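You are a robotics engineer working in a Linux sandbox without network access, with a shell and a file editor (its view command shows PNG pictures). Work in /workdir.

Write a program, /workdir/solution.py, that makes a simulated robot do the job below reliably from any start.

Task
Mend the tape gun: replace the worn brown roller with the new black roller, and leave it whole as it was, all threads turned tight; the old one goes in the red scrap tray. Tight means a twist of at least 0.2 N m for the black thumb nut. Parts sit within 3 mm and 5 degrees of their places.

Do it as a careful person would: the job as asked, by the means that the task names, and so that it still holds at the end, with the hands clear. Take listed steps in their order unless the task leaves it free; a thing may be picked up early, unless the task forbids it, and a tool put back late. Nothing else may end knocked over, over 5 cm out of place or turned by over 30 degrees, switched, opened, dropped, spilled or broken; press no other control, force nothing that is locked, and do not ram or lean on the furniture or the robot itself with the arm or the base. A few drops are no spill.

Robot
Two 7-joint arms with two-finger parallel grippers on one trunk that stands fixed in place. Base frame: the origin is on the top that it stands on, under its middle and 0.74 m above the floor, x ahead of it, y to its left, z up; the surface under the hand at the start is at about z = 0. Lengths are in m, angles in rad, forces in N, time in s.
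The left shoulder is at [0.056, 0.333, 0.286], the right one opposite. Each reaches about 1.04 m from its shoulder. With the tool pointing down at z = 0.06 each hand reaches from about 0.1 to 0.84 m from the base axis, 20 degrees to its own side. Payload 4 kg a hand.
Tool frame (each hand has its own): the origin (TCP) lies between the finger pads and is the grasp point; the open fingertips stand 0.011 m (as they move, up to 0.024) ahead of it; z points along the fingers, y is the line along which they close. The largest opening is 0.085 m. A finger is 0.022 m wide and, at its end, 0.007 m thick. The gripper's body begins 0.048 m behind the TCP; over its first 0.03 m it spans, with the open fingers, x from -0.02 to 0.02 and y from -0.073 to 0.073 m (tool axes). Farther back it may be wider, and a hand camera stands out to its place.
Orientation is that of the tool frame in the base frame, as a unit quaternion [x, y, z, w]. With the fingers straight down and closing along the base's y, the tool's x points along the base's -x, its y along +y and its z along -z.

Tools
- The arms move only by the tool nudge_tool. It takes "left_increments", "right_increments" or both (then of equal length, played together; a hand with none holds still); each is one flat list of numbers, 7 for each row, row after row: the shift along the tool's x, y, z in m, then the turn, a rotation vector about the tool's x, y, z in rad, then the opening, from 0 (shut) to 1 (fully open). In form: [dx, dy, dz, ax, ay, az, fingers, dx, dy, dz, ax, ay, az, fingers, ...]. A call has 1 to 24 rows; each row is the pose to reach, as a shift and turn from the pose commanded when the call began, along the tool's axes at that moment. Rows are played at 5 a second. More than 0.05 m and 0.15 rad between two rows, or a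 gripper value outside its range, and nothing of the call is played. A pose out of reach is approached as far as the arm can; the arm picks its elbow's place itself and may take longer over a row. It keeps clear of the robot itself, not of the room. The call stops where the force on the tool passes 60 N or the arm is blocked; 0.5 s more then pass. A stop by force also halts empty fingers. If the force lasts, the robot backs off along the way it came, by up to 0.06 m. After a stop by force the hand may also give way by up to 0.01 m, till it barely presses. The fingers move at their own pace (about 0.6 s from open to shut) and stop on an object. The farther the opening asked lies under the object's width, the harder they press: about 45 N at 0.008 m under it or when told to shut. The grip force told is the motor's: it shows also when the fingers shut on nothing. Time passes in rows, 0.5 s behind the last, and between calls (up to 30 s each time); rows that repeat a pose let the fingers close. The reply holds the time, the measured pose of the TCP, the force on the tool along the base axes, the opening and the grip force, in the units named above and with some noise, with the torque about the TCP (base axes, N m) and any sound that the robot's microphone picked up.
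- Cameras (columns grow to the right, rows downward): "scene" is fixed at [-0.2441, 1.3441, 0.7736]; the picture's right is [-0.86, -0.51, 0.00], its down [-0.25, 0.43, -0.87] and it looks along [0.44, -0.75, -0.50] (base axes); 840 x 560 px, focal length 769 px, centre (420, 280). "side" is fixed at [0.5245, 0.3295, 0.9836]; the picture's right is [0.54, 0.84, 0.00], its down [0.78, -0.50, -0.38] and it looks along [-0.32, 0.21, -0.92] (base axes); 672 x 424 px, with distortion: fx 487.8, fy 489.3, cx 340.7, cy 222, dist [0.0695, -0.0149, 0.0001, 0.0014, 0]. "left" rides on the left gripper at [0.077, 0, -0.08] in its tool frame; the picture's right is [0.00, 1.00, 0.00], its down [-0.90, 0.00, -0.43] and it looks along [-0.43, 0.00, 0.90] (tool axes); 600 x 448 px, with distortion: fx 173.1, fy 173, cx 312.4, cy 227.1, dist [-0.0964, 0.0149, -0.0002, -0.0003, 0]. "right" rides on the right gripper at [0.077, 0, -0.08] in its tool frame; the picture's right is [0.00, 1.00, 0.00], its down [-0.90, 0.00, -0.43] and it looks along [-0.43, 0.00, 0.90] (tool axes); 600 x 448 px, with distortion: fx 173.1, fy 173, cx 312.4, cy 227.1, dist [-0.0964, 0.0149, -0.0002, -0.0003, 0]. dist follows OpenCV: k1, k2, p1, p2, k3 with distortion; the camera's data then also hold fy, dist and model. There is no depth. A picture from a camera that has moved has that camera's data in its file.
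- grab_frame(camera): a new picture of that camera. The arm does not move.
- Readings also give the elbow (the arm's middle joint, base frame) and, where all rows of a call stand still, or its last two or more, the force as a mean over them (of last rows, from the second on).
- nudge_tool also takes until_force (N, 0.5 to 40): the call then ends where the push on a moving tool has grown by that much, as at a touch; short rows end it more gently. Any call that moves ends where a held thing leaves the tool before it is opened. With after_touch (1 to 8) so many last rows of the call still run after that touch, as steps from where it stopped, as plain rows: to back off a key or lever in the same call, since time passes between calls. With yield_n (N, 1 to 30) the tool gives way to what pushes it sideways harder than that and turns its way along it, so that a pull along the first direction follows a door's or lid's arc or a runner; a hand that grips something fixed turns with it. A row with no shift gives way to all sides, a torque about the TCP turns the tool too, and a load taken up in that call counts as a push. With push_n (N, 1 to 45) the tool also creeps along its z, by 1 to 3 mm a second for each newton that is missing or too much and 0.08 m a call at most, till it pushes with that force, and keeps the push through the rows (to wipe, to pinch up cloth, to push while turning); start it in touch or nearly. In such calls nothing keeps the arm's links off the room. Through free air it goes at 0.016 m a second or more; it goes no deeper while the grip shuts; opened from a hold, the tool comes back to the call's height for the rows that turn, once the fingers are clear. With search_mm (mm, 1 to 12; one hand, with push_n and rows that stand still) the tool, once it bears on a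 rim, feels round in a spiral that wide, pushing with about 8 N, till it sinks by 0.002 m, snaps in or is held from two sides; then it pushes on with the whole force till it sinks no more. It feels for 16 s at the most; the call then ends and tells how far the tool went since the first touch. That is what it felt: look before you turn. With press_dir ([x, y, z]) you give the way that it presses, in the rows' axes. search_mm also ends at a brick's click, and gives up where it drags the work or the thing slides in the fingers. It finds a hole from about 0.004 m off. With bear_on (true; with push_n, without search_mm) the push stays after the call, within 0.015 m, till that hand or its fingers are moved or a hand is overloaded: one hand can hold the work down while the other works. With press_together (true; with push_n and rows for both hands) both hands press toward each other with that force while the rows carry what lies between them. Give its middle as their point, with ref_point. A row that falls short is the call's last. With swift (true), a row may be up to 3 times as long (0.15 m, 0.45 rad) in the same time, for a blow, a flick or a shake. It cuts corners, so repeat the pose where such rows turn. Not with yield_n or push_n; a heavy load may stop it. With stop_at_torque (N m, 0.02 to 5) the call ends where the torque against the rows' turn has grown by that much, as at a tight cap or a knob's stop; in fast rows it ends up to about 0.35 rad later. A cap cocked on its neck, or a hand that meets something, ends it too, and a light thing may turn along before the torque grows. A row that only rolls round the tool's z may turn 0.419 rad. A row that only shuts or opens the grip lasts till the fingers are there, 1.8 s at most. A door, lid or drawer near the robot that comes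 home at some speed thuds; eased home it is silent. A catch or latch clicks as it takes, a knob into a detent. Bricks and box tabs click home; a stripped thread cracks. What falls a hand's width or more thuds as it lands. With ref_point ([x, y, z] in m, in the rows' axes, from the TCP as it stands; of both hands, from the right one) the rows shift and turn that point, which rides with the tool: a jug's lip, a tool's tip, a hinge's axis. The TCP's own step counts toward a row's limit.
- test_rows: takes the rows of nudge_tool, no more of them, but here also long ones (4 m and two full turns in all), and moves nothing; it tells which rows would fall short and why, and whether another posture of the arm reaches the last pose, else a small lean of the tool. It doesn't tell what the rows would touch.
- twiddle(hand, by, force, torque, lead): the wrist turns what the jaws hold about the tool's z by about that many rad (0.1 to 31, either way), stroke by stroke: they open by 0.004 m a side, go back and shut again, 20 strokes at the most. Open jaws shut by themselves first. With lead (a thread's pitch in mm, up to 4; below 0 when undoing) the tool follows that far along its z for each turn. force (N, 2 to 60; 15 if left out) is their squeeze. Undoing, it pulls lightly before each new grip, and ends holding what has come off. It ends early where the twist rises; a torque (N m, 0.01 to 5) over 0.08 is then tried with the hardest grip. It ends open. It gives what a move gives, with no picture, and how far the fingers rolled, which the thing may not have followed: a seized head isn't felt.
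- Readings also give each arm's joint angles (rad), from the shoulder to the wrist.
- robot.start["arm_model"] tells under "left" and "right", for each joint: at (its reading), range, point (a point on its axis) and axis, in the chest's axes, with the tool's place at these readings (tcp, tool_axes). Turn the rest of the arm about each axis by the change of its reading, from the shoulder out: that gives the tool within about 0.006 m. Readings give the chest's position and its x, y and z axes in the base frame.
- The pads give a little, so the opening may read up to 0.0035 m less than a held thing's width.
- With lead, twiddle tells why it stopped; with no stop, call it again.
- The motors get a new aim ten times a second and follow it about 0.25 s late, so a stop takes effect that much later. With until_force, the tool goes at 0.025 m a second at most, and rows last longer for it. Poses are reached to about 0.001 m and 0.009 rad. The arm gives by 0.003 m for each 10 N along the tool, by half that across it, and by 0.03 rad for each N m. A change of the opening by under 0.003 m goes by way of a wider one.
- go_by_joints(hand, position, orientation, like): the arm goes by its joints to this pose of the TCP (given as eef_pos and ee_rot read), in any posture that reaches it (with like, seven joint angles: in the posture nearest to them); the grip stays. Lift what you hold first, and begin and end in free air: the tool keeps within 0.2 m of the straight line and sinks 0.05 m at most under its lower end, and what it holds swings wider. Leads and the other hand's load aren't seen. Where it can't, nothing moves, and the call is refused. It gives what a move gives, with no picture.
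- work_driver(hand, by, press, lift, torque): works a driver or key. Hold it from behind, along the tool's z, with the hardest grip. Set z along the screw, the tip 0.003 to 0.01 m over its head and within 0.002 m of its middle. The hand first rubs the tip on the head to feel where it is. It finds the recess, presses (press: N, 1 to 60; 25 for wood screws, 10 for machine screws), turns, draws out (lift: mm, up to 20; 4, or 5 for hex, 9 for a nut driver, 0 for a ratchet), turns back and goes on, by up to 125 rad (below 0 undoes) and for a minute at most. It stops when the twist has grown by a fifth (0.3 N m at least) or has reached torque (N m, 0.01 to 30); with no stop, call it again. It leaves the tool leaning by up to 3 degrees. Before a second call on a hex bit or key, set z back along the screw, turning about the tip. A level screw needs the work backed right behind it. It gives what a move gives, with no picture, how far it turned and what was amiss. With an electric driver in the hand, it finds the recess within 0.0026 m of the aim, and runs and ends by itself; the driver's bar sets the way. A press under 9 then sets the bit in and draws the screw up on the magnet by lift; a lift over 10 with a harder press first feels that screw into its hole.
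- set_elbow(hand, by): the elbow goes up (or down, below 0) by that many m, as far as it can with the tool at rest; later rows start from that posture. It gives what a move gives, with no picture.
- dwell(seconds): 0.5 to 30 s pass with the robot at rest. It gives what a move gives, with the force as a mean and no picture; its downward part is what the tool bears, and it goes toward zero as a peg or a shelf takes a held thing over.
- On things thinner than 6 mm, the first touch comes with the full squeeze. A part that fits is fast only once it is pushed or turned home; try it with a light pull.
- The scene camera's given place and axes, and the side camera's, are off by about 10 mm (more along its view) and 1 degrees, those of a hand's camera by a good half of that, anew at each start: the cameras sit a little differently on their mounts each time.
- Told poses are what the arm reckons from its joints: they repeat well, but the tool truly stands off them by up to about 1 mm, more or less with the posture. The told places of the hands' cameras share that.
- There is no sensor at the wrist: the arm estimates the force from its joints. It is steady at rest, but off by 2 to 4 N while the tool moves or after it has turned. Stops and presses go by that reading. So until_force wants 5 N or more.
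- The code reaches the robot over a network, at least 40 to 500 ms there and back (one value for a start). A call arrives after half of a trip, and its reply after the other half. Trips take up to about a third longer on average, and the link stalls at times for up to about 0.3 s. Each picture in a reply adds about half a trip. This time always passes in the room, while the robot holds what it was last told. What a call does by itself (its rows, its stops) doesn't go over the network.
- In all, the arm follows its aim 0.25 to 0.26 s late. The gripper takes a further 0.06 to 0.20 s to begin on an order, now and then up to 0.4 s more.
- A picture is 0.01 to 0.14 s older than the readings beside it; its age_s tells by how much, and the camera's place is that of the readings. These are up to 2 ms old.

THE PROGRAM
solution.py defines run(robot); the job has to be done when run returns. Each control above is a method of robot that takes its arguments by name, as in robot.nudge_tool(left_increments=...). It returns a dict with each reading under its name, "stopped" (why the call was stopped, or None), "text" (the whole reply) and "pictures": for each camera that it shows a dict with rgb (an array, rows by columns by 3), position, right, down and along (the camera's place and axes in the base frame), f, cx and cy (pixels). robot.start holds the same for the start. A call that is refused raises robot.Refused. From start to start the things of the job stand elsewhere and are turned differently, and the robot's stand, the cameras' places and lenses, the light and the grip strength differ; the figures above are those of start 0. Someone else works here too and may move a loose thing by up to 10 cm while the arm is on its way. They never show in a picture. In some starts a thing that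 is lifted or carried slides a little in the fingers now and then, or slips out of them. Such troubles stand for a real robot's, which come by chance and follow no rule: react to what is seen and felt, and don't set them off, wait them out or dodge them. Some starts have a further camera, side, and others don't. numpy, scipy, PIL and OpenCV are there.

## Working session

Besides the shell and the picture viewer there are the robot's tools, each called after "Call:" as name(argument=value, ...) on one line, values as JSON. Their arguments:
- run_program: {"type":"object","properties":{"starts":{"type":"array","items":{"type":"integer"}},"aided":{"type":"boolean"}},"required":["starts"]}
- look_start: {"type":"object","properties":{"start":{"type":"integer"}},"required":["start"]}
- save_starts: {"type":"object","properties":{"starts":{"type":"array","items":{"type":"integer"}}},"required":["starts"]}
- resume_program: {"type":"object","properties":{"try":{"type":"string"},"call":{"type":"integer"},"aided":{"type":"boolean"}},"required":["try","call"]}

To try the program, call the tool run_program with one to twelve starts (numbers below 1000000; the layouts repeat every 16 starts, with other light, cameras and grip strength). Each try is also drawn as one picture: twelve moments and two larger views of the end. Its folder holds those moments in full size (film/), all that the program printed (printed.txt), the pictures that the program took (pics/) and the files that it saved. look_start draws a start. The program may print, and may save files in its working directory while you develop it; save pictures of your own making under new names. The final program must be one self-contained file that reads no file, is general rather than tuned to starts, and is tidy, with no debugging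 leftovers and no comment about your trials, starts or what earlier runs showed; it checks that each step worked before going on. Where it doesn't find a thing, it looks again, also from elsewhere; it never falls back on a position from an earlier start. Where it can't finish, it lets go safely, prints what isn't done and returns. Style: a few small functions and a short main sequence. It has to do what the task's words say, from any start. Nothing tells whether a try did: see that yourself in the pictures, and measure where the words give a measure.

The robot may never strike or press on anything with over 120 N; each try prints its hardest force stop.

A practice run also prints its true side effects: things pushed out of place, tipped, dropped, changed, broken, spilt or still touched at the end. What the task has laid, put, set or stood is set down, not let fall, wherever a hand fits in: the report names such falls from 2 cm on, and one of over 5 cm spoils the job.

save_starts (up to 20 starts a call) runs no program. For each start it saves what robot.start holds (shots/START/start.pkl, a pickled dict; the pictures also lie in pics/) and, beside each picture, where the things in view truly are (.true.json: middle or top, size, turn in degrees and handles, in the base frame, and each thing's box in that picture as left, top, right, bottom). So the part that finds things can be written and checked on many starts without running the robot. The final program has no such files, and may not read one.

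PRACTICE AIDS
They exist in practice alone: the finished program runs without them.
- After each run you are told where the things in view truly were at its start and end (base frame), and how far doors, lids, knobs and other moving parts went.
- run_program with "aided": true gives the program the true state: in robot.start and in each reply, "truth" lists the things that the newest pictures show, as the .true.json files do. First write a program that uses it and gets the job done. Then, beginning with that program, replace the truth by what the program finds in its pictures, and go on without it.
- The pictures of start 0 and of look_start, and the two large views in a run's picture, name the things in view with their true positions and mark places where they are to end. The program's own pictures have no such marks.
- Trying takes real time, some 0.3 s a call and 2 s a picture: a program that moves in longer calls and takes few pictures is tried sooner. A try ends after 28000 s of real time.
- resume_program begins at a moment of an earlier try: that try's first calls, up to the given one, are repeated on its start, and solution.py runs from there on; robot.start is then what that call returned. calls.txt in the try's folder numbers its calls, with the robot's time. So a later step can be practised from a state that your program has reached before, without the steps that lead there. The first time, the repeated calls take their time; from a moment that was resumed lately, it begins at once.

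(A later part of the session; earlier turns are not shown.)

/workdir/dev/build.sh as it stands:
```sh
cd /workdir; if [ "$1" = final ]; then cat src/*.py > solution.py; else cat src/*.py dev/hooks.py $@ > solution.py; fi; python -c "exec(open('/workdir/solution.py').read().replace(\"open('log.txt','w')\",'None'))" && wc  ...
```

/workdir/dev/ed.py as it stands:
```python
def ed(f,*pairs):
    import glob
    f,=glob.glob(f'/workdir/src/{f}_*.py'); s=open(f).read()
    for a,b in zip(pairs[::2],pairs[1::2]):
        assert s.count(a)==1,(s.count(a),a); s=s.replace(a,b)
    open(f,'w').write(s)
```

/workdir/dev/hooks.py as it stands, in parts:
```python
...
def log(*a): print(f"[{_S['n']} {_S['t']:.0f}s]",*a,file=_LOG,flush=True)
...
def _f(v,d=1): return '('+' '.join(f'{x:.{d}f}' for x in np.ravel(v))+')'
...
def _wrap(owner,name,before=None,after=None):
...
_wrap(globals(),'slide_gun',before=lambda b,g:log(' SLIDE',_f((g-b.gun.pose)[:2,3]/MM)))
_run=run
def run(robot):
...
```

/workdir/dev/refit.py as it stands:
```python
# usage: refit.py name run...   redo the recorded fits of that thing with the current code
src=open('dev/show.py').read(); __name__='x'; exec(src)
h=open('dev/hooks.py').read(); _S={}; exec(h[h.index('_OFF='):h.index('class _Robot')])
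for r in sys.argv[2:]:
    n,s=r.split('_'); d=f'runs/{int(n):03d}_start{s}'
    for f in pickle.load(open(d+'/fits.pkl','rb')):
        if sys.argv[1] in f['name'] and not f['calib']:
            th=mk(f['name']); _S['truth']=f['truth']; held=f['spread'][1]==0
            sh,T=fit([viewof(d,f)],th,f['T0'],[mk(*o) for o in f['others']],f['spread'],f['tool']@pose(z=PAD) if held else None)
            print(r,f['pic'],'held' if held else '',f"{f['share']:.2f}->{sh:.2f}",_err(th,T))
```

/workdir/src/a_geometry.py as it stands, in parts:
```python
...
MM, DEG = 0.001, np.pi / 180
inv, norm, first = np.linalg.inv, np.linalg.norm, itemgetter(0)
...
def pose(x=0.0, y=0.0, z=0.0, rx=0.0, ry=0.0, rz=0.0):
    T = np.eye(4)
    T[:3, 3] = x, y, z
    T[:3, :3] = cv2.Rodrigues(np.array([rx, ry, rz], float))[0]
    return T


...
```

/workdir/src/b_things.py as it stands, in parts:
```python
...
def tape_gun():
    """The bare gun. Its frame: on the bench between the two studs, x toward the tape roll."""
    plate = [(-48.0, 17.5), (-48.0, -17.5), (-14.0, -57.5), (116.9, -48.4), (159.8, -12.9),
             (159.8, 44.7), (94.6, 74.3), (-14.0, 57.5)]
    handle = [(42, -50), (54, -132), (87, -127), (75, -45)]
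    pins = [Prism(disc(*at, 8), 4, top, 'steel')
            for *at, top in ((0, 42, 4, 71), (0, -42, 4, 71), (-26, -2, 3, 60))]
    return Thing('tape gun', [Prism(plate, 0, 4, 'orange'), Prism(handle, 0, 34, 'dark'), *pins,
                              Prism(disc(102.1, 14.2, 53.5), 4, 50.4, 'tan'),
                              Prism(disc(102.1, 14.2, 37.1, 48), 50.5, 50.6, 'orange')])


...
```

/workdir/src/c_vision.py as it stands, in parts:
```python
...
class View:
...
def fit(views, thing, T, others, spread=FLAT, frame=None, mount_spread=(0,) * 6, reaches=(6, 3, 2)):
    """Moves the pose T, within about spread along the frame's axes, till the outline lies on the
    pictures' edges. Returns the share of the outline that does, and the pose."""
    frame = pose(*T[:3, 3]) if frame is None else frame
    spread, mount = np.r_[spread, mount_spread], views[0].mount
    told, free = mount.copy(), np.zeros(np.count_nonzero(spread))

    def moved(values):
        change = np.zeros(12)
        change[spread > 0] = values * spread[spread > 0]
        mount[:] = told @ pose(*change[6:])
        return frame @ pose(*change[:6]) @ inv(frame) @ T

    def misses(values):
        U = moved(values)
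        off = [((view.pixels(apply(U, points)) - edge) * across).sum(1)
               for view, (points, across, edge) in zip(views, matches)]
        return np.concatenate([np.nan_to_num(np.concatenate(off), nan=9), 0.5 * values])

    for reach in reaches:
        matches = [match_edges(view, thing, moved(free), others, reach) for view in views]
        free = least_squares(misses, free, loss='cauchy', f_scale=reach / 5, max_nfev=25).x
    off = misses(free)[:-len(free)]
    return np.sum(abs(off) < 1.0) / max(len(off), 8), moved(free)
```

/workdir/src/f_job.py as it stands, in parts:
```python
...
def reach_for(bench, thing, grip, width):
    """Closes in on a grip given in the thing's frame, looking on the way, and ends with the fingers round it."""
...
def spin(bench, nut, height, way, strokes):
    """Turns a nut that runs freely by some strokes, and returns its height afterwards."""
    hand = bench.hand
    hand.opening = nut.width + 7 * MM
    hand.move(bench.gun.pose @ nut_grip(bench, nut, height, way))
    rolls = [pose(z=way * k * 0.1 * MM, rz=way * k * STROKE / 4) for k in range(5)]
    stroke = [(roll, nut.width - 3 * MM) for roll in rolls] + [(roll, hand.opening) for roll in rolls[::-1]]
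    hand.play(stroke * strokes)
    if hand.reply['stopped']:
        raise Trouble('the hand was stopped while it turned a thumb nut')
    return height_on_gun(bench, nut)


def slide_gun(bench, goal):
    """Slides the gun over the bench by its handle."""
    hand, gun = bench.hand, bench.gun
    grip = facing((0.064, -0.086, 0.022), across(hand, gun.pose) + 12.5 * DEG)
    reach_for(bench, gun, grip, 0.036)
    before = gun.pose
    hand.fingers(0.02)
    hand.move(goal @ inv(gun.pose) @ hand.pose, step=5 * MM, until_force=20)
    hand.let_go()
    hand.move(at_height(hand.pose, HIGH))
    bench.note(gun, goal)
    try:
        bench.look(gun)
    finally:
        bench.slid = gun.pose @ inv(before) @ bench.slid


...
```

View /workdir/v/a.png

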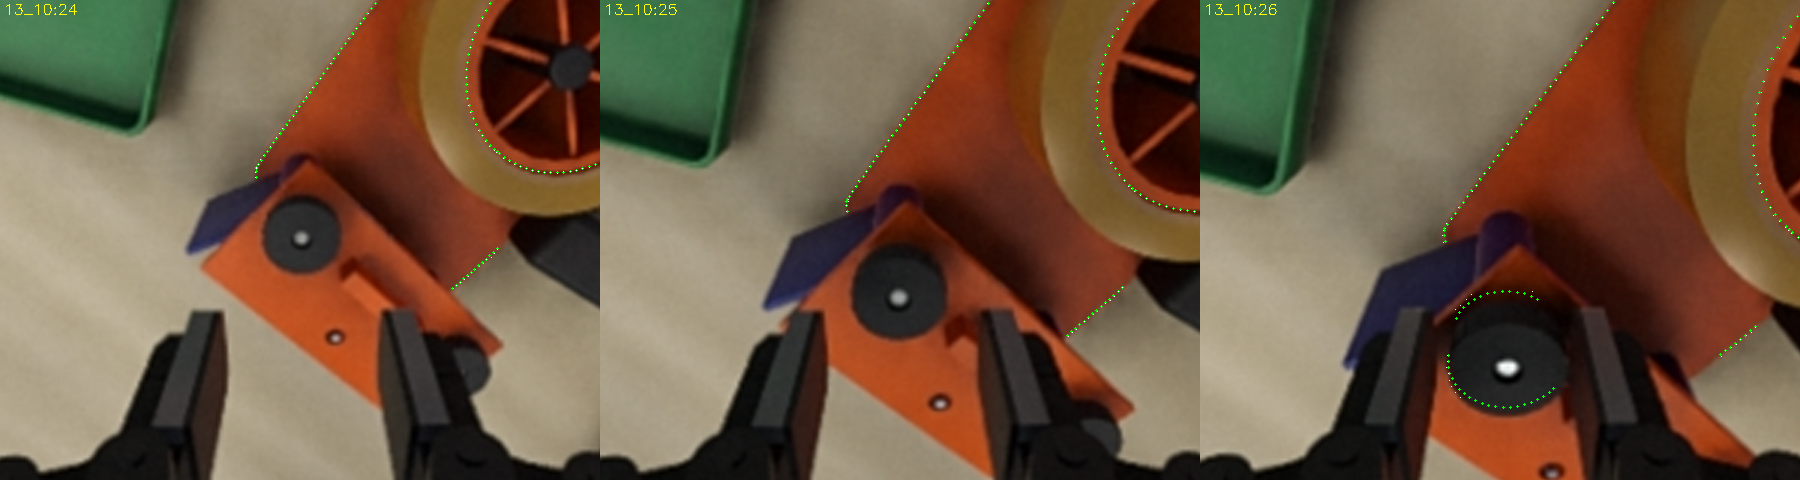

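```bash
cd /workdir && python - <<'E'
exec(open('dev/ed.py').read())
ed('c',"""        return np.concatenate([np.nan_to_num(np.concatenate(off), nan=9), 0.5 * values])

""","""        return np.nan_to_num(np.concatenate(off), nan=9)

    def costs(values):
        off = misses(values) * 5 / reach
        return np.r_[np.sign(off) * np.sqrt(np.log1p(off ** 2)), 1.5 * values]

""","""        free = least_squares(misses, free, loss='cauchy', f_scale=reach / 5, max_nfev=25).x
    off = misses(free)[:-len(free)]
""","""        free = least_squares(costs, free, max_nfev=25).x
    off = misses(free)
""")
ed('b',"[(42, -50), (54, -132), (87, -127), (75, -45)]","[(45, -47), (63, -131), (95, -124), (77, -40)]")
ed('f',"(0.064, -0.086, 0.022)","(0.070, -0.086, 0.022)","12.5 * DEG","12 * DEG","reach_for(bench, gun, grip, 0.036)","reach_for(bench, gun, grip, 0.034)",
"pose(z=way * k * 0.1 * MM, rz","pose(z=(1 + 2 * way) * k * 0.03 * MM, rz")
s=open('dev/hooks.py').read()
s=s.replace("_run=run","_wrap(globals(),'spin',after=lambda r,b,n,*a:log('  SPIN',a[1:],f'h {r/MM:.2f} nut in tool',_f((inv(b.hand.pose)@b.gun.pose@n.seat@pose(z=0.01))[:3,3]/MM)))\n_run=run")
open('dev/hooks.py','w').write(s)
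E
python dev/refit.py nut 13_10 | cut -c1-130; sh dev/build.sh
```

```text
13_10 16  0.56->0.76 (245.1 562.8 59.7) -2.8d tilt 0.0 err (1.1 -0.2 0.2) true 84d 0
13_10 17  0.41->0.77 (246.8 561.4 60.5) -2.7d tilt 0.0 err (0.8 0.4 1.0) true -107d 0
13_10 20  0.44->0.96 (246.9 558.4 60.5) -1.9d tilt 0.0 err (0.9 0.4 1.0) true -19d 0
13_10 23  0.31->0.85 (248.0 558.1 60.3) -1.9d tilt 0.0 err (1.0 0.1 -0.2) true 63d 0
13_10 26  0.56->0.88 (249.4 557.5 60.9) -2.0d tilt 0.0 err (1.4 0.5 0.4) true 151d 0
13_10 27  0.42->0.86 (250.7 556.2 61.5) -1.6d tilt 0.0 err (1.7 0.2 1.0) true -30d 0
13_10 30  0.38->1.00 (250.1 552.8 61.6) -0.6d tilt 0.0 err (1.1 -0.2 0.1) true 61d 0
13_10 33  0.41->0.81 (252.3 551.9 61.9) -0.5d tilt 0.0 err (1.3 -0.1 0.4) true 150d 0
1094 solution.py
```

Call:
run_program(starts=[3,5,6,7,11,14], aided=true)

```text
start 3: the program ran to its end; ended at 289 s after 159 calls; force stops 0; side effects: none; picture: runs/014_start3/film.png
truly, at the start (base frame, m): orange tape gun middle [0.283, 0.228, 0.036], turned -5.0 degrees; new black roller middle [0.275, 0.444, 0.023], turned -133.0 degrees; blue guard middle [0.214, 0.269, 0.029], turned -5.0 degrees; orange side cover middle [0.219, 0.262, 0.063], turned -5.0 degrees; black thumb nut middle [0.233, 0.303, 0.065], turned -5.0 degrees; black thumb nut middle [0.226, 0.219, 0.065], turned -5.0 degrees; worn brown roller middle [0.204, 0.261, 0.027], turned -5.0 degrees; red scrap tray top [0.195, 0.022, 0.004], turned -86.0 degrees; tape gun leaflet middle [0.523, 0.245, 0.133], turned -90.0 degrees; red scrap tray middle [0.195, 0.022, 0.011], turned -86.0 degrees; green spares tray middle [0.176, 0.444, 0.011], turned -102.0 degrees; thermal printer middle [0.26, -0.325, 0.068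], turned -90.0 degrees
truly, at the end (base frame, m): orange tape gun middle [0.302, 0.235, 0.036], turned -3.0 degrees; new black roller middle [0.275, 0.444, 0.023], turned -133.0 degrees; blue guard middle [0.232, 0.273, 0.029], turned -3.0 degrees; orange side cover middle [0.236, 0.267, 0.063], turned -2.0 degrees; black thumb nut middle [0.249, 0.308, 0.071], turned -115.0 degrees; black thumb nut middle [0.245, 0.224, 0.065], turned -3.0 degrees; worn brown roller middle [0.221, 0.265, 0.027], turned -3.0 degrees; red scrap tray top [0.195, 0.022, 0.004], turned -86.0 degrees; tape gun leaflet middle [0.523, 0.245, 0.133], turned -90.0 degrees; red scrap tray middle [0.195, 0.022, 0.011], turned -86.0 degrees; green spares tray middle [0.176, 0.444, 0.011], turned -102.0 degrees
set_aside: the thumb nut is still fast on the gun
set_aside: the thumb nut is still fast on the gun
set_aside: the thumb nut is still fast on the gun
set_aside: the thumb nut is still fast on the gun
set_aside: the thumb nut is still fast on the gun
set_aside: the thumb nut is still fast on the gun
Not done: 16

start 5: the program ran to its end; ended at 286 s after 169 calls; force stops 0; side effects: none; picture: runs/014_start5/film.png
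truly, at the start (base frame, m): orange tape gun middle [0.234, 0.241, 0.036], turned 0.0 degrees; new black roller middle [0.343, 0.392, 0.023], turned -18.0 degrees; blue guard middle [0.161, 0.276, 0.029], turned 0.0 degrees; orange side cover middle [0.166, 0.27, 0.063], turned 0.0 degrees; black thumb nut middle [0.177, 0.312, 0.065], turned 0.0 degrees; black thumb nut middle [0.178, 0.228, 0.065], turned 0.0 degrees; worn brown roller middle [0.151, 0.268, 0.027], turned 0.0 degrees; red scrap tray top [0.179, 0.004, 0.004], turned -129.0 degrees; red scrap tray middle [0.179, 0.004, 0.011], turned -129.0 degrees; tape gun leaflet middle [0.493, 0.316, 0.133], turned -93.0 degrees; green spares tray middle [0.177, 0.462, 0.011], turned -64.0 degrees; thermal printer middle [0.26, -0.325, 0.068], turned -90.0 degrees
truly, at the end (base frame, m): orange tape gun middle [0.288, 0.242, 0.036], turned 9.0 degrees; new black roller middle [0.343, 0.392, 0.023], turned -18.0 degrees; blue guard middle [0.211, 0.265, 0.029], turned 9.0 degrees; orange side cover middle [0.217, 0.26, 0.063], turned 9.0 degrees; black thumb nut middle [0.221, 0.303, 0.071], turned 76.0 degrees; black thumb nut middle [0.235, 0.22, 0.065], turned 9.0 degrees; worn brown roller middle [0.203, 0.255, 0.027], turned 10.0 degrees; red scrap tray top [0.179, 0.004, 0.004], turned -129.0 degrees; tape gun leaflet middle [0.493, 0.316, 0.133], turned -93.0 degrees; green spares tray middle [0.177, 0.462, 0.011], turned -64.0 degrees; red scrap tray middle [0.179, 0.004, 0.011], turned -129.0 degrees
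set_aside: the thumb nut is still fast on the gun
set_aside: the thumb nut is still fast on the gun
set_aside: the thumb nut is still fast on the gun
set_aside: the thumb nut is still fast on the gun
set_aside: the thumb nut is still fast on the gun
set_aside: the thumb nut is still fast on the gun
Not done: 16

start 6: the program ran to its end; ended at 260 s after 159 calls; force stops 0; side effects: none; picture: runs/014_start6/film.png
truly, at the start (base frame, m): orange tape gun middle [0.357, 0.168, 0.036], turned -37.0 degrees; new black roller middle [0.473, 0.466, 0.023], turned -71.0 degrees; blue guard middle [0.322, 0.24, 0.029], turned -37.0 degrees; orange side cover middle [0.322, 0.232, 0.063], turned -37.0 degrees; black thumb nut middle [0.356, 0.259, 0.065], turned -37.0 degrees; black thumb nut middle [0.305, 0.192, 0.065], turned -37.0 degrees; worn brown roller middle [0.309, 0.239, 0.027], turned -37.0 degrees; red scrap tray top [0.109, 0.095, 0.004], turned -159.0 degrees; tape gun leaflet middle [0.534, -0.021, 0.133], turned -134.0 degrees; green spares tray middle [0.508, 0.379, 0.011], turned -145.0 degrees; red scrap tray middle [0.109, 0.095, 0.011], turned -159.0 degrees
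truly, at the end (base frame, m): orange tape gun middle [0.362, 0.139, 0.036], turned -30.0 degrees; new black roller middle [0.473, 0.466, 0.023], turned -71.0 degrees; blue guard middle [0.317, 0.206, 0.029], turned -30.0 degrees; orange side cover middle [0.318, 0.198, 0.063], turned -30.0 degrees; black thumb nut middle [0.348, 0.229, 0.071], turned -172.0 degrees; black thumb nut middle [0.307, 0.156, 0.065], turned -30.0 degrees; worn brown roller middle [0.304, 0.203, 0.027], turned -30.0 degrees; red scrap tray top [0.109, 0.095, 0.004], turned -159.0 degrees; tape gun leaflet middle [0.534, -0.021, 0.133], turned -134.0 degrees; green spares tray middle [0.508, 0.379, 0.011], turned -145.0 degrees; red scrap tray middle [0.109, 0.095, 0.011], turned -159.0 degrees
set_aside: the thumb nut is still fast on the gun
set_aside: the thumb nut is still fast on the gun
set_aside: the thumb nut is still fast on the gun
set_aside: the thumb nut is still fast on the gun
set_aside: the thumb nut is still fast on the gun
set_aside: the thumb nut is still fast on the gun
Not done: 16

start 7: the program ran to its end; ended at 345 s after 169 calls; force stops 0; side effects: none; picture: runs/014_start7/film.png
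truly, at the start (base frame, m): orange tape gun middle [0.234, 0.171, 0.036], turned -5.0 degrees; new black roller middle [0.386, 0.324, 0.023], turned 98.0 degrees; blue guard middle [0.165, 0.213, 0.029], turned -5.0 degrees; orange side cover middle [0.17, 0.206, 0.063], turned -5.0 degrees; black thumb nut middle [0.184, 0.247, 0.065], turned -5.0 degrees; black thumb nut middle [0.177, 0.163, 0.065], turned -5.0 degrees; worn brown roller middle [0.155, 0.205, 0.027], turned -5.0 degrees; red scrap tray top [0.219, -0.036, 0.004], turned -94.0 degrees; tape gun leaflet middle [0.604, 0.228, 0.133], turned -86.0 degrees; green spares tray middle [0.256, 0.394, 0.011], turned -96.0 degrees; red scrap tray middle [0.219, -0.036, 0.011], turned -94.0 degrees
truly, at the end (base frame, m): orange tape gun middle [0.263, 0.151, 0.036], turned 1.0 degrees; new black roller middle [0.386, 0.324, 0.023], turned 98.0 degrees; blue guard middle [0.191, 0.186, 0.029], turned 1.0 degrees; orange side cover middle [0.196, 0.179, 0.063], turned 1.0 degrees; black thumb nut middle [0.206, 0.221, 0.071], turned 40.0 degrees; black thumb nut middle [0.207, 0.137, 0.065], turned 1.0 degrees; worn brown roller middle [0.18, 0.177, 0.027], turned 1.0 degrees; red scrap tray top [0.219, -0.036, 0.004], turned -94.0 degrees; red scrap tray middle [0.219, -0.036, 0.011], turned -94.0 degrees; green spares tray middle [0.256, 0.394, 0.011], turned -96.0 degrees; tape gun leaflet middle [0.604, 0.228, 0.133], turned -86.0 degrees
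set_aside: the thumb nut is still fast on the gun
set_aside: the thumb nut is still fast on the gun
set_aside: the thumb nut is still fast on the gun
set_aside: the thumb nut is still fast on the gun
set_aside: the thumb nut is still fast on the gun
set_aside: the thumb nut is still fast on the gun
Not done: 16

start 11: the program ran to its end; ended at 314 s after 184 calls; force stops 0; side effects: none; picture: runs/014_start11/film.png
truly, at the start (base frame, m): orange tape gun middle [0.269, 0.093, 0.036], turned -1.0 degrees; new black roller middle [0.189, 0.244, 0.023], turned -141.0 degrees; blue guard middle [0.197, 0.129, 0.029], turned -1.0 degrees; orange side cover middle [0.202, 0.123, 0.063], turned -1.0 degrees; black thumb nut middle [0.213, 0.165, 0.065], turned -1.0 degrees; black thumb nut middle [0.212, 0.081, 0.065], turned -1.0 degrees; worn brown roller middle [0.187, 0.121, 0.027], turned -1.0 degrees; red scrap tray top [0.288, -0.147, 0.004], turned -58.0 degrees; red scrap tray middle [0.288, -0.147, 0.011], turned -58.0 degrees; tape gun leaflet middle [0.591, 0.179, 0.133], turned -79.0 degrees; green spares tray middle [0.307, 0.296, 0.011], turned -98.0 degrees
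truly, at the end (base frame, m): orange tape gun middle [0.284, 0.088, 0.036], turned 8.0 degrees; new black roller middle [0.189, 0.244, 0.023], turned -141.0 degrees; blue guard middle [0.208, 0.114, 0.029], turned 8.0 degrees; orange side cover middle [0.214, 0.108, 0.063], turned 8.0 degrees; black thumb nut middle [0.219, 0.151, 0.071], turned -126.0 degrees; black thumb nut middle [0.231, 0.068, 0.065], turned 8.0 degrees; worn brown roller middle [0.2, 0.103, 0.027], turned 8.0 degrees; red scrap tray top [0.288, -0.147, 0.004], turned -58.0 degrees; green spares tray middle [0.307, 0.296, 0.011], turned -98.0 degrees; tape gun leaflet middle [0.591, 0.179, 0.133], turned -79.0 degrees; red scrap tray middle [0.288, -0.147, 0.011], turned -58.0 degrees
unscrew: the views of the tape gun do not agree
set_aside: the thumb nut is still fast on the gun
set_aside: the thumb nut is still fast on the gun
set_aside: the thumb nut is still fast on the gun
set_aside: the thumb nut is still fast on the gun
set_aside: the thumb nut is still fast on the gun
set_aside: the thumb nut is still fast on the gun
Not done: 16

start 14: the program ran to its end; ended at 364 s after 172 calls; force stops 0; side effects: none; picture: runs/014_start14/film.png
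truly, at the start (base frame, m): orange tape gun middle [0.22, 0.135, 0.036], turned 0.0 degrees; new black roller middle [0.157, 0.449, 0.023], turned -56.0 degrees; blue guard middle [0.148, 0.171, 0.029], turned 0.0 degrees; orange side cover middle [0.153, 0.164, 0.063], turned 0.0 degrees; black thumb nut middle [0.164, 0.206, 0.065], turned 0.0 degrees; black thumb nut middle [0.164, 0.122, 0.065], turned 0.0 degrees; worn brown roller middle [0.138, 0.162, 0.027], turned 0.0 degrees; red scrap tray top [0.241, -0.076, 0.004], turned -100.0 degrees; tape gun leaflet middle [0.506, 0.127, 0.133], turned -102.0 degrees; red scrap tray middle [0.241, -0.076, 0.011], turned -100.0 degrees; green spares tray middle [0.257, 0.366, 0.011], turned -96.0 degrees
truly, at the end (base frame, m): orange tape gun middle [0.231, 0.115, 0.036], turned 9.0 degrees; new black roller middle [0.157, 0.449, 0.023], turned -56.0 degrees; blue guard middle [0.155, 0.14, 0.029], turned 8.0 degrees; orange side cover middle [0.161, 0.134, 0.063], turned 9.0 degrees; black thumb nut middle [0.165, 0.177, 0.071], turned -104.0 degrees; black thumb nut middle [0.178, 0.094, 0.065], turned 9.0 degrees; worn brown roller middle [0.146, 0.13, 0.027], turned 9.0 degrees; red scrap tray top [0.241, -0.076, 0.004], turned -100.0 degrees; tape gun leaflet middle [0.506, 0.127, 0.133], turned -102.0 degrees; red scrap tray middle [0.241, -0.076, 0.011], turned -100.0 degrees; green spares tray middle [0.257, 0.366, 0.011], turned -96.0 degrees
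set_aside: the thumb nut is still fast on the gun
set_aside: the thumb nut is still fast on the gun
set_aside: the thumb nut is still fast on the gun
set_aside: the thumb nut is still fast on the gun
set_aside: the thumb nut is still fast on the gun
set_aside: the thumb nut is still fast on the gun
Not done: 16
```

```bash
cd /workdir; grep -E "SPIN|nut xyz|xyzabc" runs/014_start6/log.txt | head -27 | cut -c1-130; for s in 3 5 7 11 14; do grep SPIN runs/014_start$s/log.txt | awk '{printf "%s%s,%s) ",$7,$11,$12}'; echo; grep -m2 xyzabc runs/014_start$s/log.txt; done; head -22 runs/014_start11/log.txt | cut -c1-170
```

```text
[34 68s]   p13 fit thumb nut xyz 0.85 (354.6 257.1 59.5) -37.0d tilt 0.0 err (0.6 -0.9 0.0) true 49d 0 
[34 68s]   SPIN (-1, 1) h 0.53 nut in tool (-1.6 0.9 17.6)
[37 77s]   p14 fit thumb nut xyz 0.88 (353.6 255.3 60.2) -36.4d tilt 0.0 err (-0.4 -0.7 0.7) true -137d 0 
[37 77s]   SPIN (-1, 2) h 1.22 nut in tool (-1.5 2.0 16.0)
[40 85s]   p15 fit thumb nut xyz 0.88 (352.3 252.5 60.6) -35.2d tilt 0.0 err (0.3 -0.5 0.1) true 38d 0 
[40 85s]   SPIN (-1, 2) h 1.61 nut in tool (-1.2 2.5 18.3)
[43 93s]   p16 fit thumb nut xyz 0.91 (351.9 250.8 60.9) -34.6d tilt 0.0 err (-0.1 -0.2 0.4) true -150d 0 
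[43 93s]   SPIN (-1, 2) h 1.88 nut in tool (-1.6 1.2 17.9)
[46 101s]   p17 fit thumb nut xyz 0.92 (350.6 249.7 61.9) -33.4d tilt 0.0 err (0.6 -0.3 0.4) true 32d 0 
[46 101s]   SPIN (-1, 2) h 2.89 nut in tool (-0.5 0.6 18.2)
[49 110s]   p18 fit thumb nut xyz 0.97 (349.7 247.1 61.9) -32.3d tilt 0.0 err (-0.3 -0.9 0.4) true -153d 0 
[49 110s]   SPIN (-1, 2) h 2.93 nut in tool (-1.4 3.2 19.6)
[52 118s]   p19 fit thumb nut xyz 0.92 (348.5 245.1 62.8) -31.6d tilt 0.0 err (-0.5 -0.9 0.3) true 26d 0 
[52 118s]   SPIN (-1, 2) h 3.83 nut in tool (-1.3 0.9 19.2)
[55 126s]   p20 fit thumb nut xyz 0.91 (347.9 243.5 62.9) -30.6d tilt 0.0 err (-0.1 -0.5 0.4) true -155d 0 
[55 126s]   SPIN (-1, 2) h 3.90 nut in tool (-1.0 2.1 20.0)
[58 134s]   p21 fit thumb nut xyz 0.97 (347.3 241.7 63.4) -30.0d tilt 0.0 err (0.3 -0.3 -0.1) true 17d 0 
[58 134s]   SPIN (-1, 2) h 4.44 nut in tool (-1.0 1.6 21.3)
[61 143s]   p22 fit thumb nut xyz 0.91 (347.3 239.7 64.0) -29.4d tilt 0.0 err (0.3 -0.3 0.5) true -163d 0 
[61 143s]   SPIN (-1, 2) h 4.97 nut in tool (-0.9 1.9 20.7)
[64 151s]   p23 fit thumb nut xyz 0.85 (348.1 236.7 64.7) -28.8d tilt 0.0 err (1.1 -0.3 0.2) true 13d 0 
[64 151s]   SPIN (-1, 2) h 5.67 nut in tool (0.5 3.3 21.2)
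[67 160s]   p24 fit thumb nut xyz 0.89 (349.1 234.7 65.0) -28.5d tilt 0.0 err (0.1 -0.3 0.5) true -169d 0 
[67 160s]   SPIN (-1, 2) h 6.02 nut in tool (-0.3 2.0 22.3)
[80 174s]   p28 fit tape gun xyzabc 0.99 (325.6 199.1 7.0) -29.1d tilt 2.9 err (-0.1 -0.7 -0.1) true -29d 2 
[95 189s]   p32 fit tape gun xyzabc 0.98 (328.1 197.8 5.4) -29.5d tilt 2.4 err (-0.5 -1.3 -0.3) true -29d 2 
[110 206s]   p36 fit tape gun xyzabc 0.99 (325.0 196.6 7.4) -29.6d tilt 3.1 err (-0.2 -1.5 0.2) true -29d 3 
0.56(1.2,2.4) 1.25(1.5,-0.8) 1.31(0.8,1.3) 2.13(1.3,0.5) 2.84(1.2,0.3) 2.87(0.9,-0.0) 3.73(0.1,0.8) 4.21(1.2,-0.7) 4.49(0.9,0.2) 5.06(0.3,0.4) 5.51(-0.0,0.6) 6.43(1.9,-0.0) 
[80 190s]   p28 fit tape gun xyzabc 0.99 (242.8 266.7 5.7) -3.1d tilt 2.2 err (0.2 -0.2 1.3) true -2d 2 
[95 207s]   p32 fit tape gun xyzabc 0.98 (244.0 266.0 4.2) -3.1d tilt 1.7 err (0.3 -0.7 0.3) true -2d 1 
0.39(0.3,-0.5) 1.16(-0.9,0.1) 1.47(-0.5,1.4) 1.53(-1.0,-0.3) 2.31(-1.6,-0.0) 2.58(-4.9,1.3) 3.40(-0.8,0.4) 3.71(-1.1,0.6) 5.29(0.2,0.6) 4.90(-0.4,0.3) 5.31(-1.8,-0.2) 
[90 191s]   p31 fit tape gun xyzabc 0.99 (228.1 261.6 4.1) 8.5d tilt 2.0 err (0.9 -0.5 -0.0) true 9d 2 
[105 208s]   p35 fit tape gun xyzabc 0.97 (229.3 260.6 3.8) 8.6d tilt 1.9 err (1.1 -0.5 -0.2) true 9d 2 
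1.24(-0.0,0.5) 1.24(-0.1,0.9) 1.92(-0.1,1.5) 2.64(-0.9,-0.4) 2.81(0.1,0.7) 3.49(0.2,1.7) 3.72(-0.3,0.9) 4.47(-0.7,-0.3) 4.85(-0.1,0.0) 5.21(-1.1,0.3) 5.64(-0.4,-0.2) 
[90 220s]   p31 fit tape gun xyzabc 0.96 (206.4 181.3 3.8) -0.4d tilt 2.2 err (0.8 -1.4 -0.0) true 0d 2 
[105 243s]   p35 fit tape gun xyzabc 0.97 (206.3 181.5 5.6) -0.3d tilt 2.6 err (0.9 -0.4 0.3) true 0d 2 
0.89(-0.7,1.6) 1.37(-1.0,0.6) 1.26(-0.9,1.1) 2.17(-1.2,-0.3) 2.88(-0.6,-0.4) 3.12(-0.6,1.0) 3.84(-0.4,0.7) 4.24(-1.2,2.0) 4.63(0.0,0.5) 5.11(-0.2,1.5) 5.91(-1.0,2.4) 6.44(-1.2,0.1) 
[105 217s]   p38 fit tape gun xyzabc 0.97 (220.9 111.0 5.3) 7.4d tilt 2.1 err (0.0 -0.6 0.3) true 8d 2 
[120 235s]   p42 fit tape gun xyzabc 0.97 (222.8 112.3 4.9) 7.2d tilt 2.7 err (1.3 -1.2 -0.5) true 8d 2 
0.61(0.2,0.7) 1.16(-0.8,0.9) 1.56(-1.3,0.3) 2.27(-0.7,0.5) 2.51(-1.2,0.4) 2.92(-0.6,1.1) 3.46(-0.8,0.7) 4.11(-0.9,0.1) 4.47(-1.6,-0.3) 5.47(-0.9,1.7) 5.71(-1.2,0.3) 5.99(-1.1,1.2) 
[93 234s]   p32 fit tape gun xyzabc 0.96 (169.0 134.6 5.1) 8.7d tilt 2.5 err (1.1 -1.5 0.4) true 9d 2 
[108 259s]   p36 fit tape gun xyzabc 0.96 (169.5 135.1 4.7) 8.7d tilt 2.4 err (0.6 -1.0 0.1) true 9d 2 
[0 0s] STEP unscrew thumb nut rt 0
[4 0s]  USE right (212.0 133.3 0.0) 0.0d tilt 0.0 err (-0.9 11.2 0.0) true -1d 0
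[10 45s]   p5 fit tape gun xyc 0.87 (215.6 118.8 0.0) -1.2d tilt 0.0 err (2.1 -4.5 0.0) true -1d 0 
[10 45s]   p5 fit tape gun xyc 0.88 (215.6 118.6 0.0) -1.1d tilt 0.0 err (2.1 -4.5 0.0) true -1d 0 
[10 45s]   p5 fit tape gun xyc 0.88 (215.5 118.8 0.0) -1.2d tilt 0.0 err (2.0 -4.5 0.0) true -1d 0 
[10 45s]   p5 fit tape gun xyc 0.88 (215.6 118.8 0.0) -1.2d tilt 0.0 err (2.1 -4.5 0.0) true -1d 0 
[13 50s]   p6 fit tape gun xyc 0.94 (207.5 118.3 0.0) -0.6d tilt 0.0 err (-5.7 -4.4 0.0) true -1d 0 mount (-0.18 6.57 0.24 -0.43 0.15 -0.41)
[16 52s]   p7 fit tape gun xyc 0.92 (194.1 123.1 0.0) -0.7d tilt 0.0 err (-19.1 0.3 0.0) true -1d 0 mount (-3.52 19.75 5.12 -0.29 -0.09 -0.51)
[19 56s]   p8 fit tape gun xyc 0.68 (191.4 118.3 0.0) -0.7d tilt 0.0 err (-21.9 -4.4 0.0) true -1d 0 mount (1.31 22.02 6.25 -0.32 -0.09 -0.53)
[22 59s]   p9 fit tape gun xyc 0.57 (191.6 118.3 0.0) -0.7d tilt 0.0 err (-21.7 -4.4 0.0) true -1d 0 mount (1.26 21.85 6.15 -0.31 -0.09 -0.53)
[25 63s]   p10 fit tape gun xyc 0.49 (190.8 118.0 0.0) -0.7d tilt 0.0 err (-22.5 -4.7 0.0) true -1d 0 mount (1.68 22.49 6.43 -0.33 -0.10 -0.53)
[25 63s] !! unscrew: the views of the tape gun do not agree
[29 63s]  USE right (219.5 121.9 0.0) 0.0d tilt 0.0 err (6.6 -0.2 0.0) true -1d 0
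[35 83s]   p15 fit tape gun xyc 0.93 (216.0 118.2 0.0) -0.9d tilt 0.0 err (2.6 -4.8 0.0) true -1d 0 
[35 83s]   p15 fit tape gun xyc 0.92 (216.1 118.1 0.0) -0.8d tilt 0.0 err (2.7 -4.8 0.0) true -1d 0 
[35 83s]   p15 fit tape gun xyc 0.93 (216.0 118.3 0.0) -1.0d tilt 0.0 err (2.6 -4.8 0.0) true -1d 0 
[35 83s]   p15 fit tape gun xyc 0.93 (216.0 118.2 0.0) -0.9d tilt 0.0 err (2.6 -4.8 0.0) true -1d 0 
[38 88s]   p16 fit tape gun xyc 0.93 (211.2 117.8 0.0) -0.4d tilt 0.0 err (-1.9 -4.7 0.0) true -1d 0 mount (0.02 4.69 -1.62 -0.27 0.22 -0.68)
[41 91s]   p17 fit tape gun xyc 0.92 (200.1 125.8 0.0) -0.6d tilt 0.0 err (-13.1 3.1 0.0) true -1d 0 mount (-6.22 14.30 2.45 -0.33 -0.10 -0.54)
[44 95s]   p18 fit tape gun xyc 0.93 (212.6 121.8 0.0) -0.6d tilt 0.0 err (-0.6 -0.9 0.0) true -1d 0 mount (-2.73 2.91 -2.63 -0.34 -0.03 -0.54)
[47 98s]   p19 fit tape gun xyc 0.93 (212.6 122.0 0.0) -0.6d tilt 0.0 err (-0.7 -0.7 0.0) true -1d 0 mount (-3.01 2.74 -2.61 -0.37 -0.01 -0.53)
[50 101s]   p20 fit tape gun xyc 0.93 (212.5 121.9 0.0) -0.6d tilt 0.0 err (-0.7 -0.7 0.0) true -1d 0 mount (-3.03 2.61 -2.62 -0.40 0.01 -0.55)
```

```bash
cd /workdir && ls && cat src/a_geometry.py src/b_things.py
```

```text
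dev
pics
runs
shots
solution.py
src
start0
v
import copy
from functools import cached_property
from operator import itemgetter

import cv2
import numpy as np
from scipy import ndimage
from scipy.optimize import least_squares
from scipy.spatial.transform import Rotation

MM, DEG = 0.001, np.pi / 180
inv, norm, first = np.linalg.inv, np.linalg.norm, itemgetter(0)


class Trouble(Exception):
    """A step did not go as expected; it is begun again from what is seen then."""


# ---------------------------------------------------------------- poses (4 x 4 matrices)

def pose(x=0.0, y=0.0, z=0.0, rx=0.0, ry=0.0, rz=0.0):
    T = np.eye(4)
    T[:3, 3] = x, y, z
    T[:3, :3] = cv2.Rodrigues(np.array([rx, ry, rz], float))[0]
    return T


def parts_of(T):
    """The shift and the rotation vector of a pose."""
    return np.r_[T[:3, 3], Rotation.from_matrix(T[:3, :3]).as_rotvec()]


def apply(T, points):
    return np.asarray(points) @ T[:3, :3].T + T[:3, 3]


def raised(T, height):
    return pose(z=height) @ T


def heading_of(T):
    return np.arctan2(T[1, 0], T[0, 0])


def wrap(angle):
    return (angle + np.pi) % (2 * np.pi) - np.pi


def nearby(T, limit):
    """The pose shifted about the bench by up to limit, the least shift first."""
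    steps = np.arange(-limit, limit + MM, 10 * MM)
    return (pose(x, y) @ T for x, y in sorted(((x, y) for x in steps for y in steps), key=norm))


# ---------------------------------------------------------------- shapes

class Prism:
    """A convex prism of one colour: an anticlockwise outline between two heights, in mm."""

    def __init__(self, outline, low, high, colour=None):
        xy = np.array(outline, float) * MM
        n = len(xy)
        i, j = np.arange(n), (np.arange(n) + 1) % n
        out = (xy[j] - xy) @ [[0, -1], [1, 0]]
        out /= norm(out, axis=1)[:, None]
        self.colour = colour
        self.corners = np.r_[np.c_[xy, [low * MM] * n], np.c_[xy, [high * MM] * n]]
        self.normals = np.r_[np.c_[out, np.zeros(n)], [[0, 0, -1], [0, 0, 1]]]
        self.offsets = np.r_[(out * xy).sum(1), -low * MM, high * MM]
        # Each edge: its two corners, then the faces to its left and right.
        self.edges = np.r_[np.c_[i, j, i, [n] * n], np.c_[i + n, j + n, [n + 1] * n, i],
                           np.c_[j, j + n, i, j]]

    def shifted(self, shift):
        twin = copy.copy(self)
        twin.corners, twin.offsets = self.corners + shift, self.offsets + self.normals @ shift
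        return twin

    def silhouette(self, eye):
        """Points along the outline as seen from eye, and the outward directions there."""
        facing = self.normals @ eye > self.offsets
        edges = self.edges[facing[self.edges[:, 2]] != facing[self.edges[:, 3]]]
        a, b = self.corners[edges[:, 0]], self.corners[edges[:, 1]]
        out = np.cross(b - a, eye - a) * np.where(facing[edges[:, 2]], 1, -1)[:, None]
        counts = np.ceil(norm(b - a, axis=1) / (2.5 * MM)).astype(int)
        k = np.repeat(np.arange(len(edges)), counts)
        along = np.concatenate([(np.arange(c) + 0.5) / c for c in counts])[:, None]
        return a[k] + (b - a)[k] * along, (out / norm(out, axis=1)[:, None])[k]

    def crossing(self, eye, points, margin=0.0):
        """Where each ray from eye through a point enters (the point is at 1); inf if it misses."""
        room = self.offsets + margin * (self.normals[:, 2] == 0) - self.normals @ eye
        rate = (points - eye) @ self.normals.T + 1e-12
        enter = np.where(rate < 0, room / rate, 0).max(1)
        leave = np.where(rate > 0, room / rate, np.inf).min(1)
        return np.where(enter < leave, enter, np.inf)


def disc(x, y, radius, sides=24):
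    angles = np.arange(sides) * 2 * np.pi / sides
    return np.c_[np.cos(angles), np.sin(angles)] * radius / np.cos(np.pi / sides) + [x, y]


def box(x0, x1, y0, y1):
    return [(x0, y0), (x1, y0), (x1, y1), (x0, y1)]



# ---------------------------------------------------------------- the things of the job

class Thing:
    """A rigid thing and where it was last seen. Its first prism bears its main colour."""

    def __init__(self, name, shape, symmetry=1):
        self.name, self.shape, self.colour, self.pose = name, shape, shape[0].colour, None
        self.symmetry = symmetry  # it looks the same in so many turns about its z

    def corners(self):
        return np.concatenate([prism.corners for prism in self.shape])

    def contains(self, points, margin):
        local = apply(inv(self.pose), points)
        return np.any([(local @ p.normals.T < p.offsets + margin).all(1) for p in self.shape], 0)


class Part(Thing):
    """A part of the gun. In mm: its seat in the gun's frame, the height of the pins it goes over,
    the point where it is gripped, its width there and the length of its thread."""

    def __init__(self, name, shape, symmetry, seat, pins, grip, width, thread=0):
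        super().__init__(name, shape, symmetry)
        self.seat, self.rise = pose(*np.multiply(seat, MM)), (pins - seat[2]) * MM
        self.grip, self.width, self.thread = np.multiply(grip, MM), width * MM, thread * MM
        self.mounted = None  # its pose in the gun's frame while it is on the gun


def tape_gun():
    """The bare gun. Its frame: on the bench between the two studs, x toward the tape roll."""
    plate = [(-48.0, 17.5), (-48.0, -17.5), (-14.0, -57.5), (116.9, -48.4), (159.8, -12.9),
             (159.8, 44.7), (94.6, 74.3), (-14.0, 57.5)]
    handle = [(45, -47), (63, -131), (95, -124), (77, -40)]
    pins = [Prism(disc(*at, 8), 4, top, 'steel')
            for *at, top in ((0, 42, 4, 71), (0, -42, 4, 71), (-26, -2, 3, 60))]
    return Thing('tape gun', [Prism(plate, 0, 4, 'orange'), Prism(handle, 0, 34, 'dark'), *pins,
                              Prism(disc(102.1, 14.2, 53.5), 4, 50.4, 'tan'),
                              Prism(disc(102.1, 14.2, 37.1, 48), 50.5, 50.6, 'orange')])


def thumb_nut(y):
    return Part('thumb nut', [Prism(disc(0, 0, 12.9), 3.3, 12.9, 'black'), Prism(disc(0, 0, 7, 8), 0, 3.3, 'dark')], 8,
                seat=(0, y, 59), pins=71.5, grip=(0, 0, 8.5), width=24, thread=5.7)


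def side_cover():
    holes = [Prism(disc(x, y, 3.7, 12), 4.1, 4.2, 'hole') for x, y in ((0, 42), (0, -42), (-26, -2))]
    return Part('side cover', [Prism(box(-40, 18, -56, 56), 0, 4, 'orange'),
                               Prism(box(-4, 4, -20, 20), 4, 16, 'orange'), *holes], 1,
                seat=(0, 0, 55), pins=71.5, grip=(0, 0, 13), width=8)


def blue_guard():
    flap = [(-41, 61.3), (-6.5, 44.5), (-5, 47.5), (-39.5, 64.3)]
    walls = [Prism(outline, 0, 51, 'blue')
             for outline in (box(-2, 2, -40, 40), disc(0, 42, 8.3), disc(0, -42, 8.3), flap)]
    return Part('blue guard', [*walls, Prism(box(-18, 2, -22, 18), 47, 51, 'blue')], 1,
                seat=(0, 0, 4), pins=71.5, grip=(-15, -2, 46), width=40)


def roller(name, colour):
    return Part(name, [Prism(disc(0, 0, 14), 0, 46, colour), Prism(disc(0, 0, 6.5), 46.1, 46.2, 'white')],
                24, seat=(-26, -2, 4), pins=60, grip=(0, 0, 32), width=28)


def scrap_tray():
    return Thing('red scrap tray', [Prism(box(-65, 65, -50, 50), 0, 22, 'red')], 2)


def gripper(tool, width):
    """The hand's own fingers and body, which hide things from its camera."""
    gap = width / MM / 2
    tip = 25 - 13 * (gap / 42.5) ** 2.5
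    links = (gap - 0.5, gap + 9, -16, tip), (gap + 4, gap + 24, -20, tip - 18), (min(gap, 16) - 1, gap + 45, -48, -16)
    fingers = [Prism(box(-12, 12, *span), low, high, 'dark')
               for inner, outer, low, high in links for span in ((inner, outer), (-outer, -inner))]
    hand = Thing('hand', [*fingers, Prism(box(-22, 22, -75, 75), -80, -46, 'dark')])
    hand.pose = tool
    return hand
```

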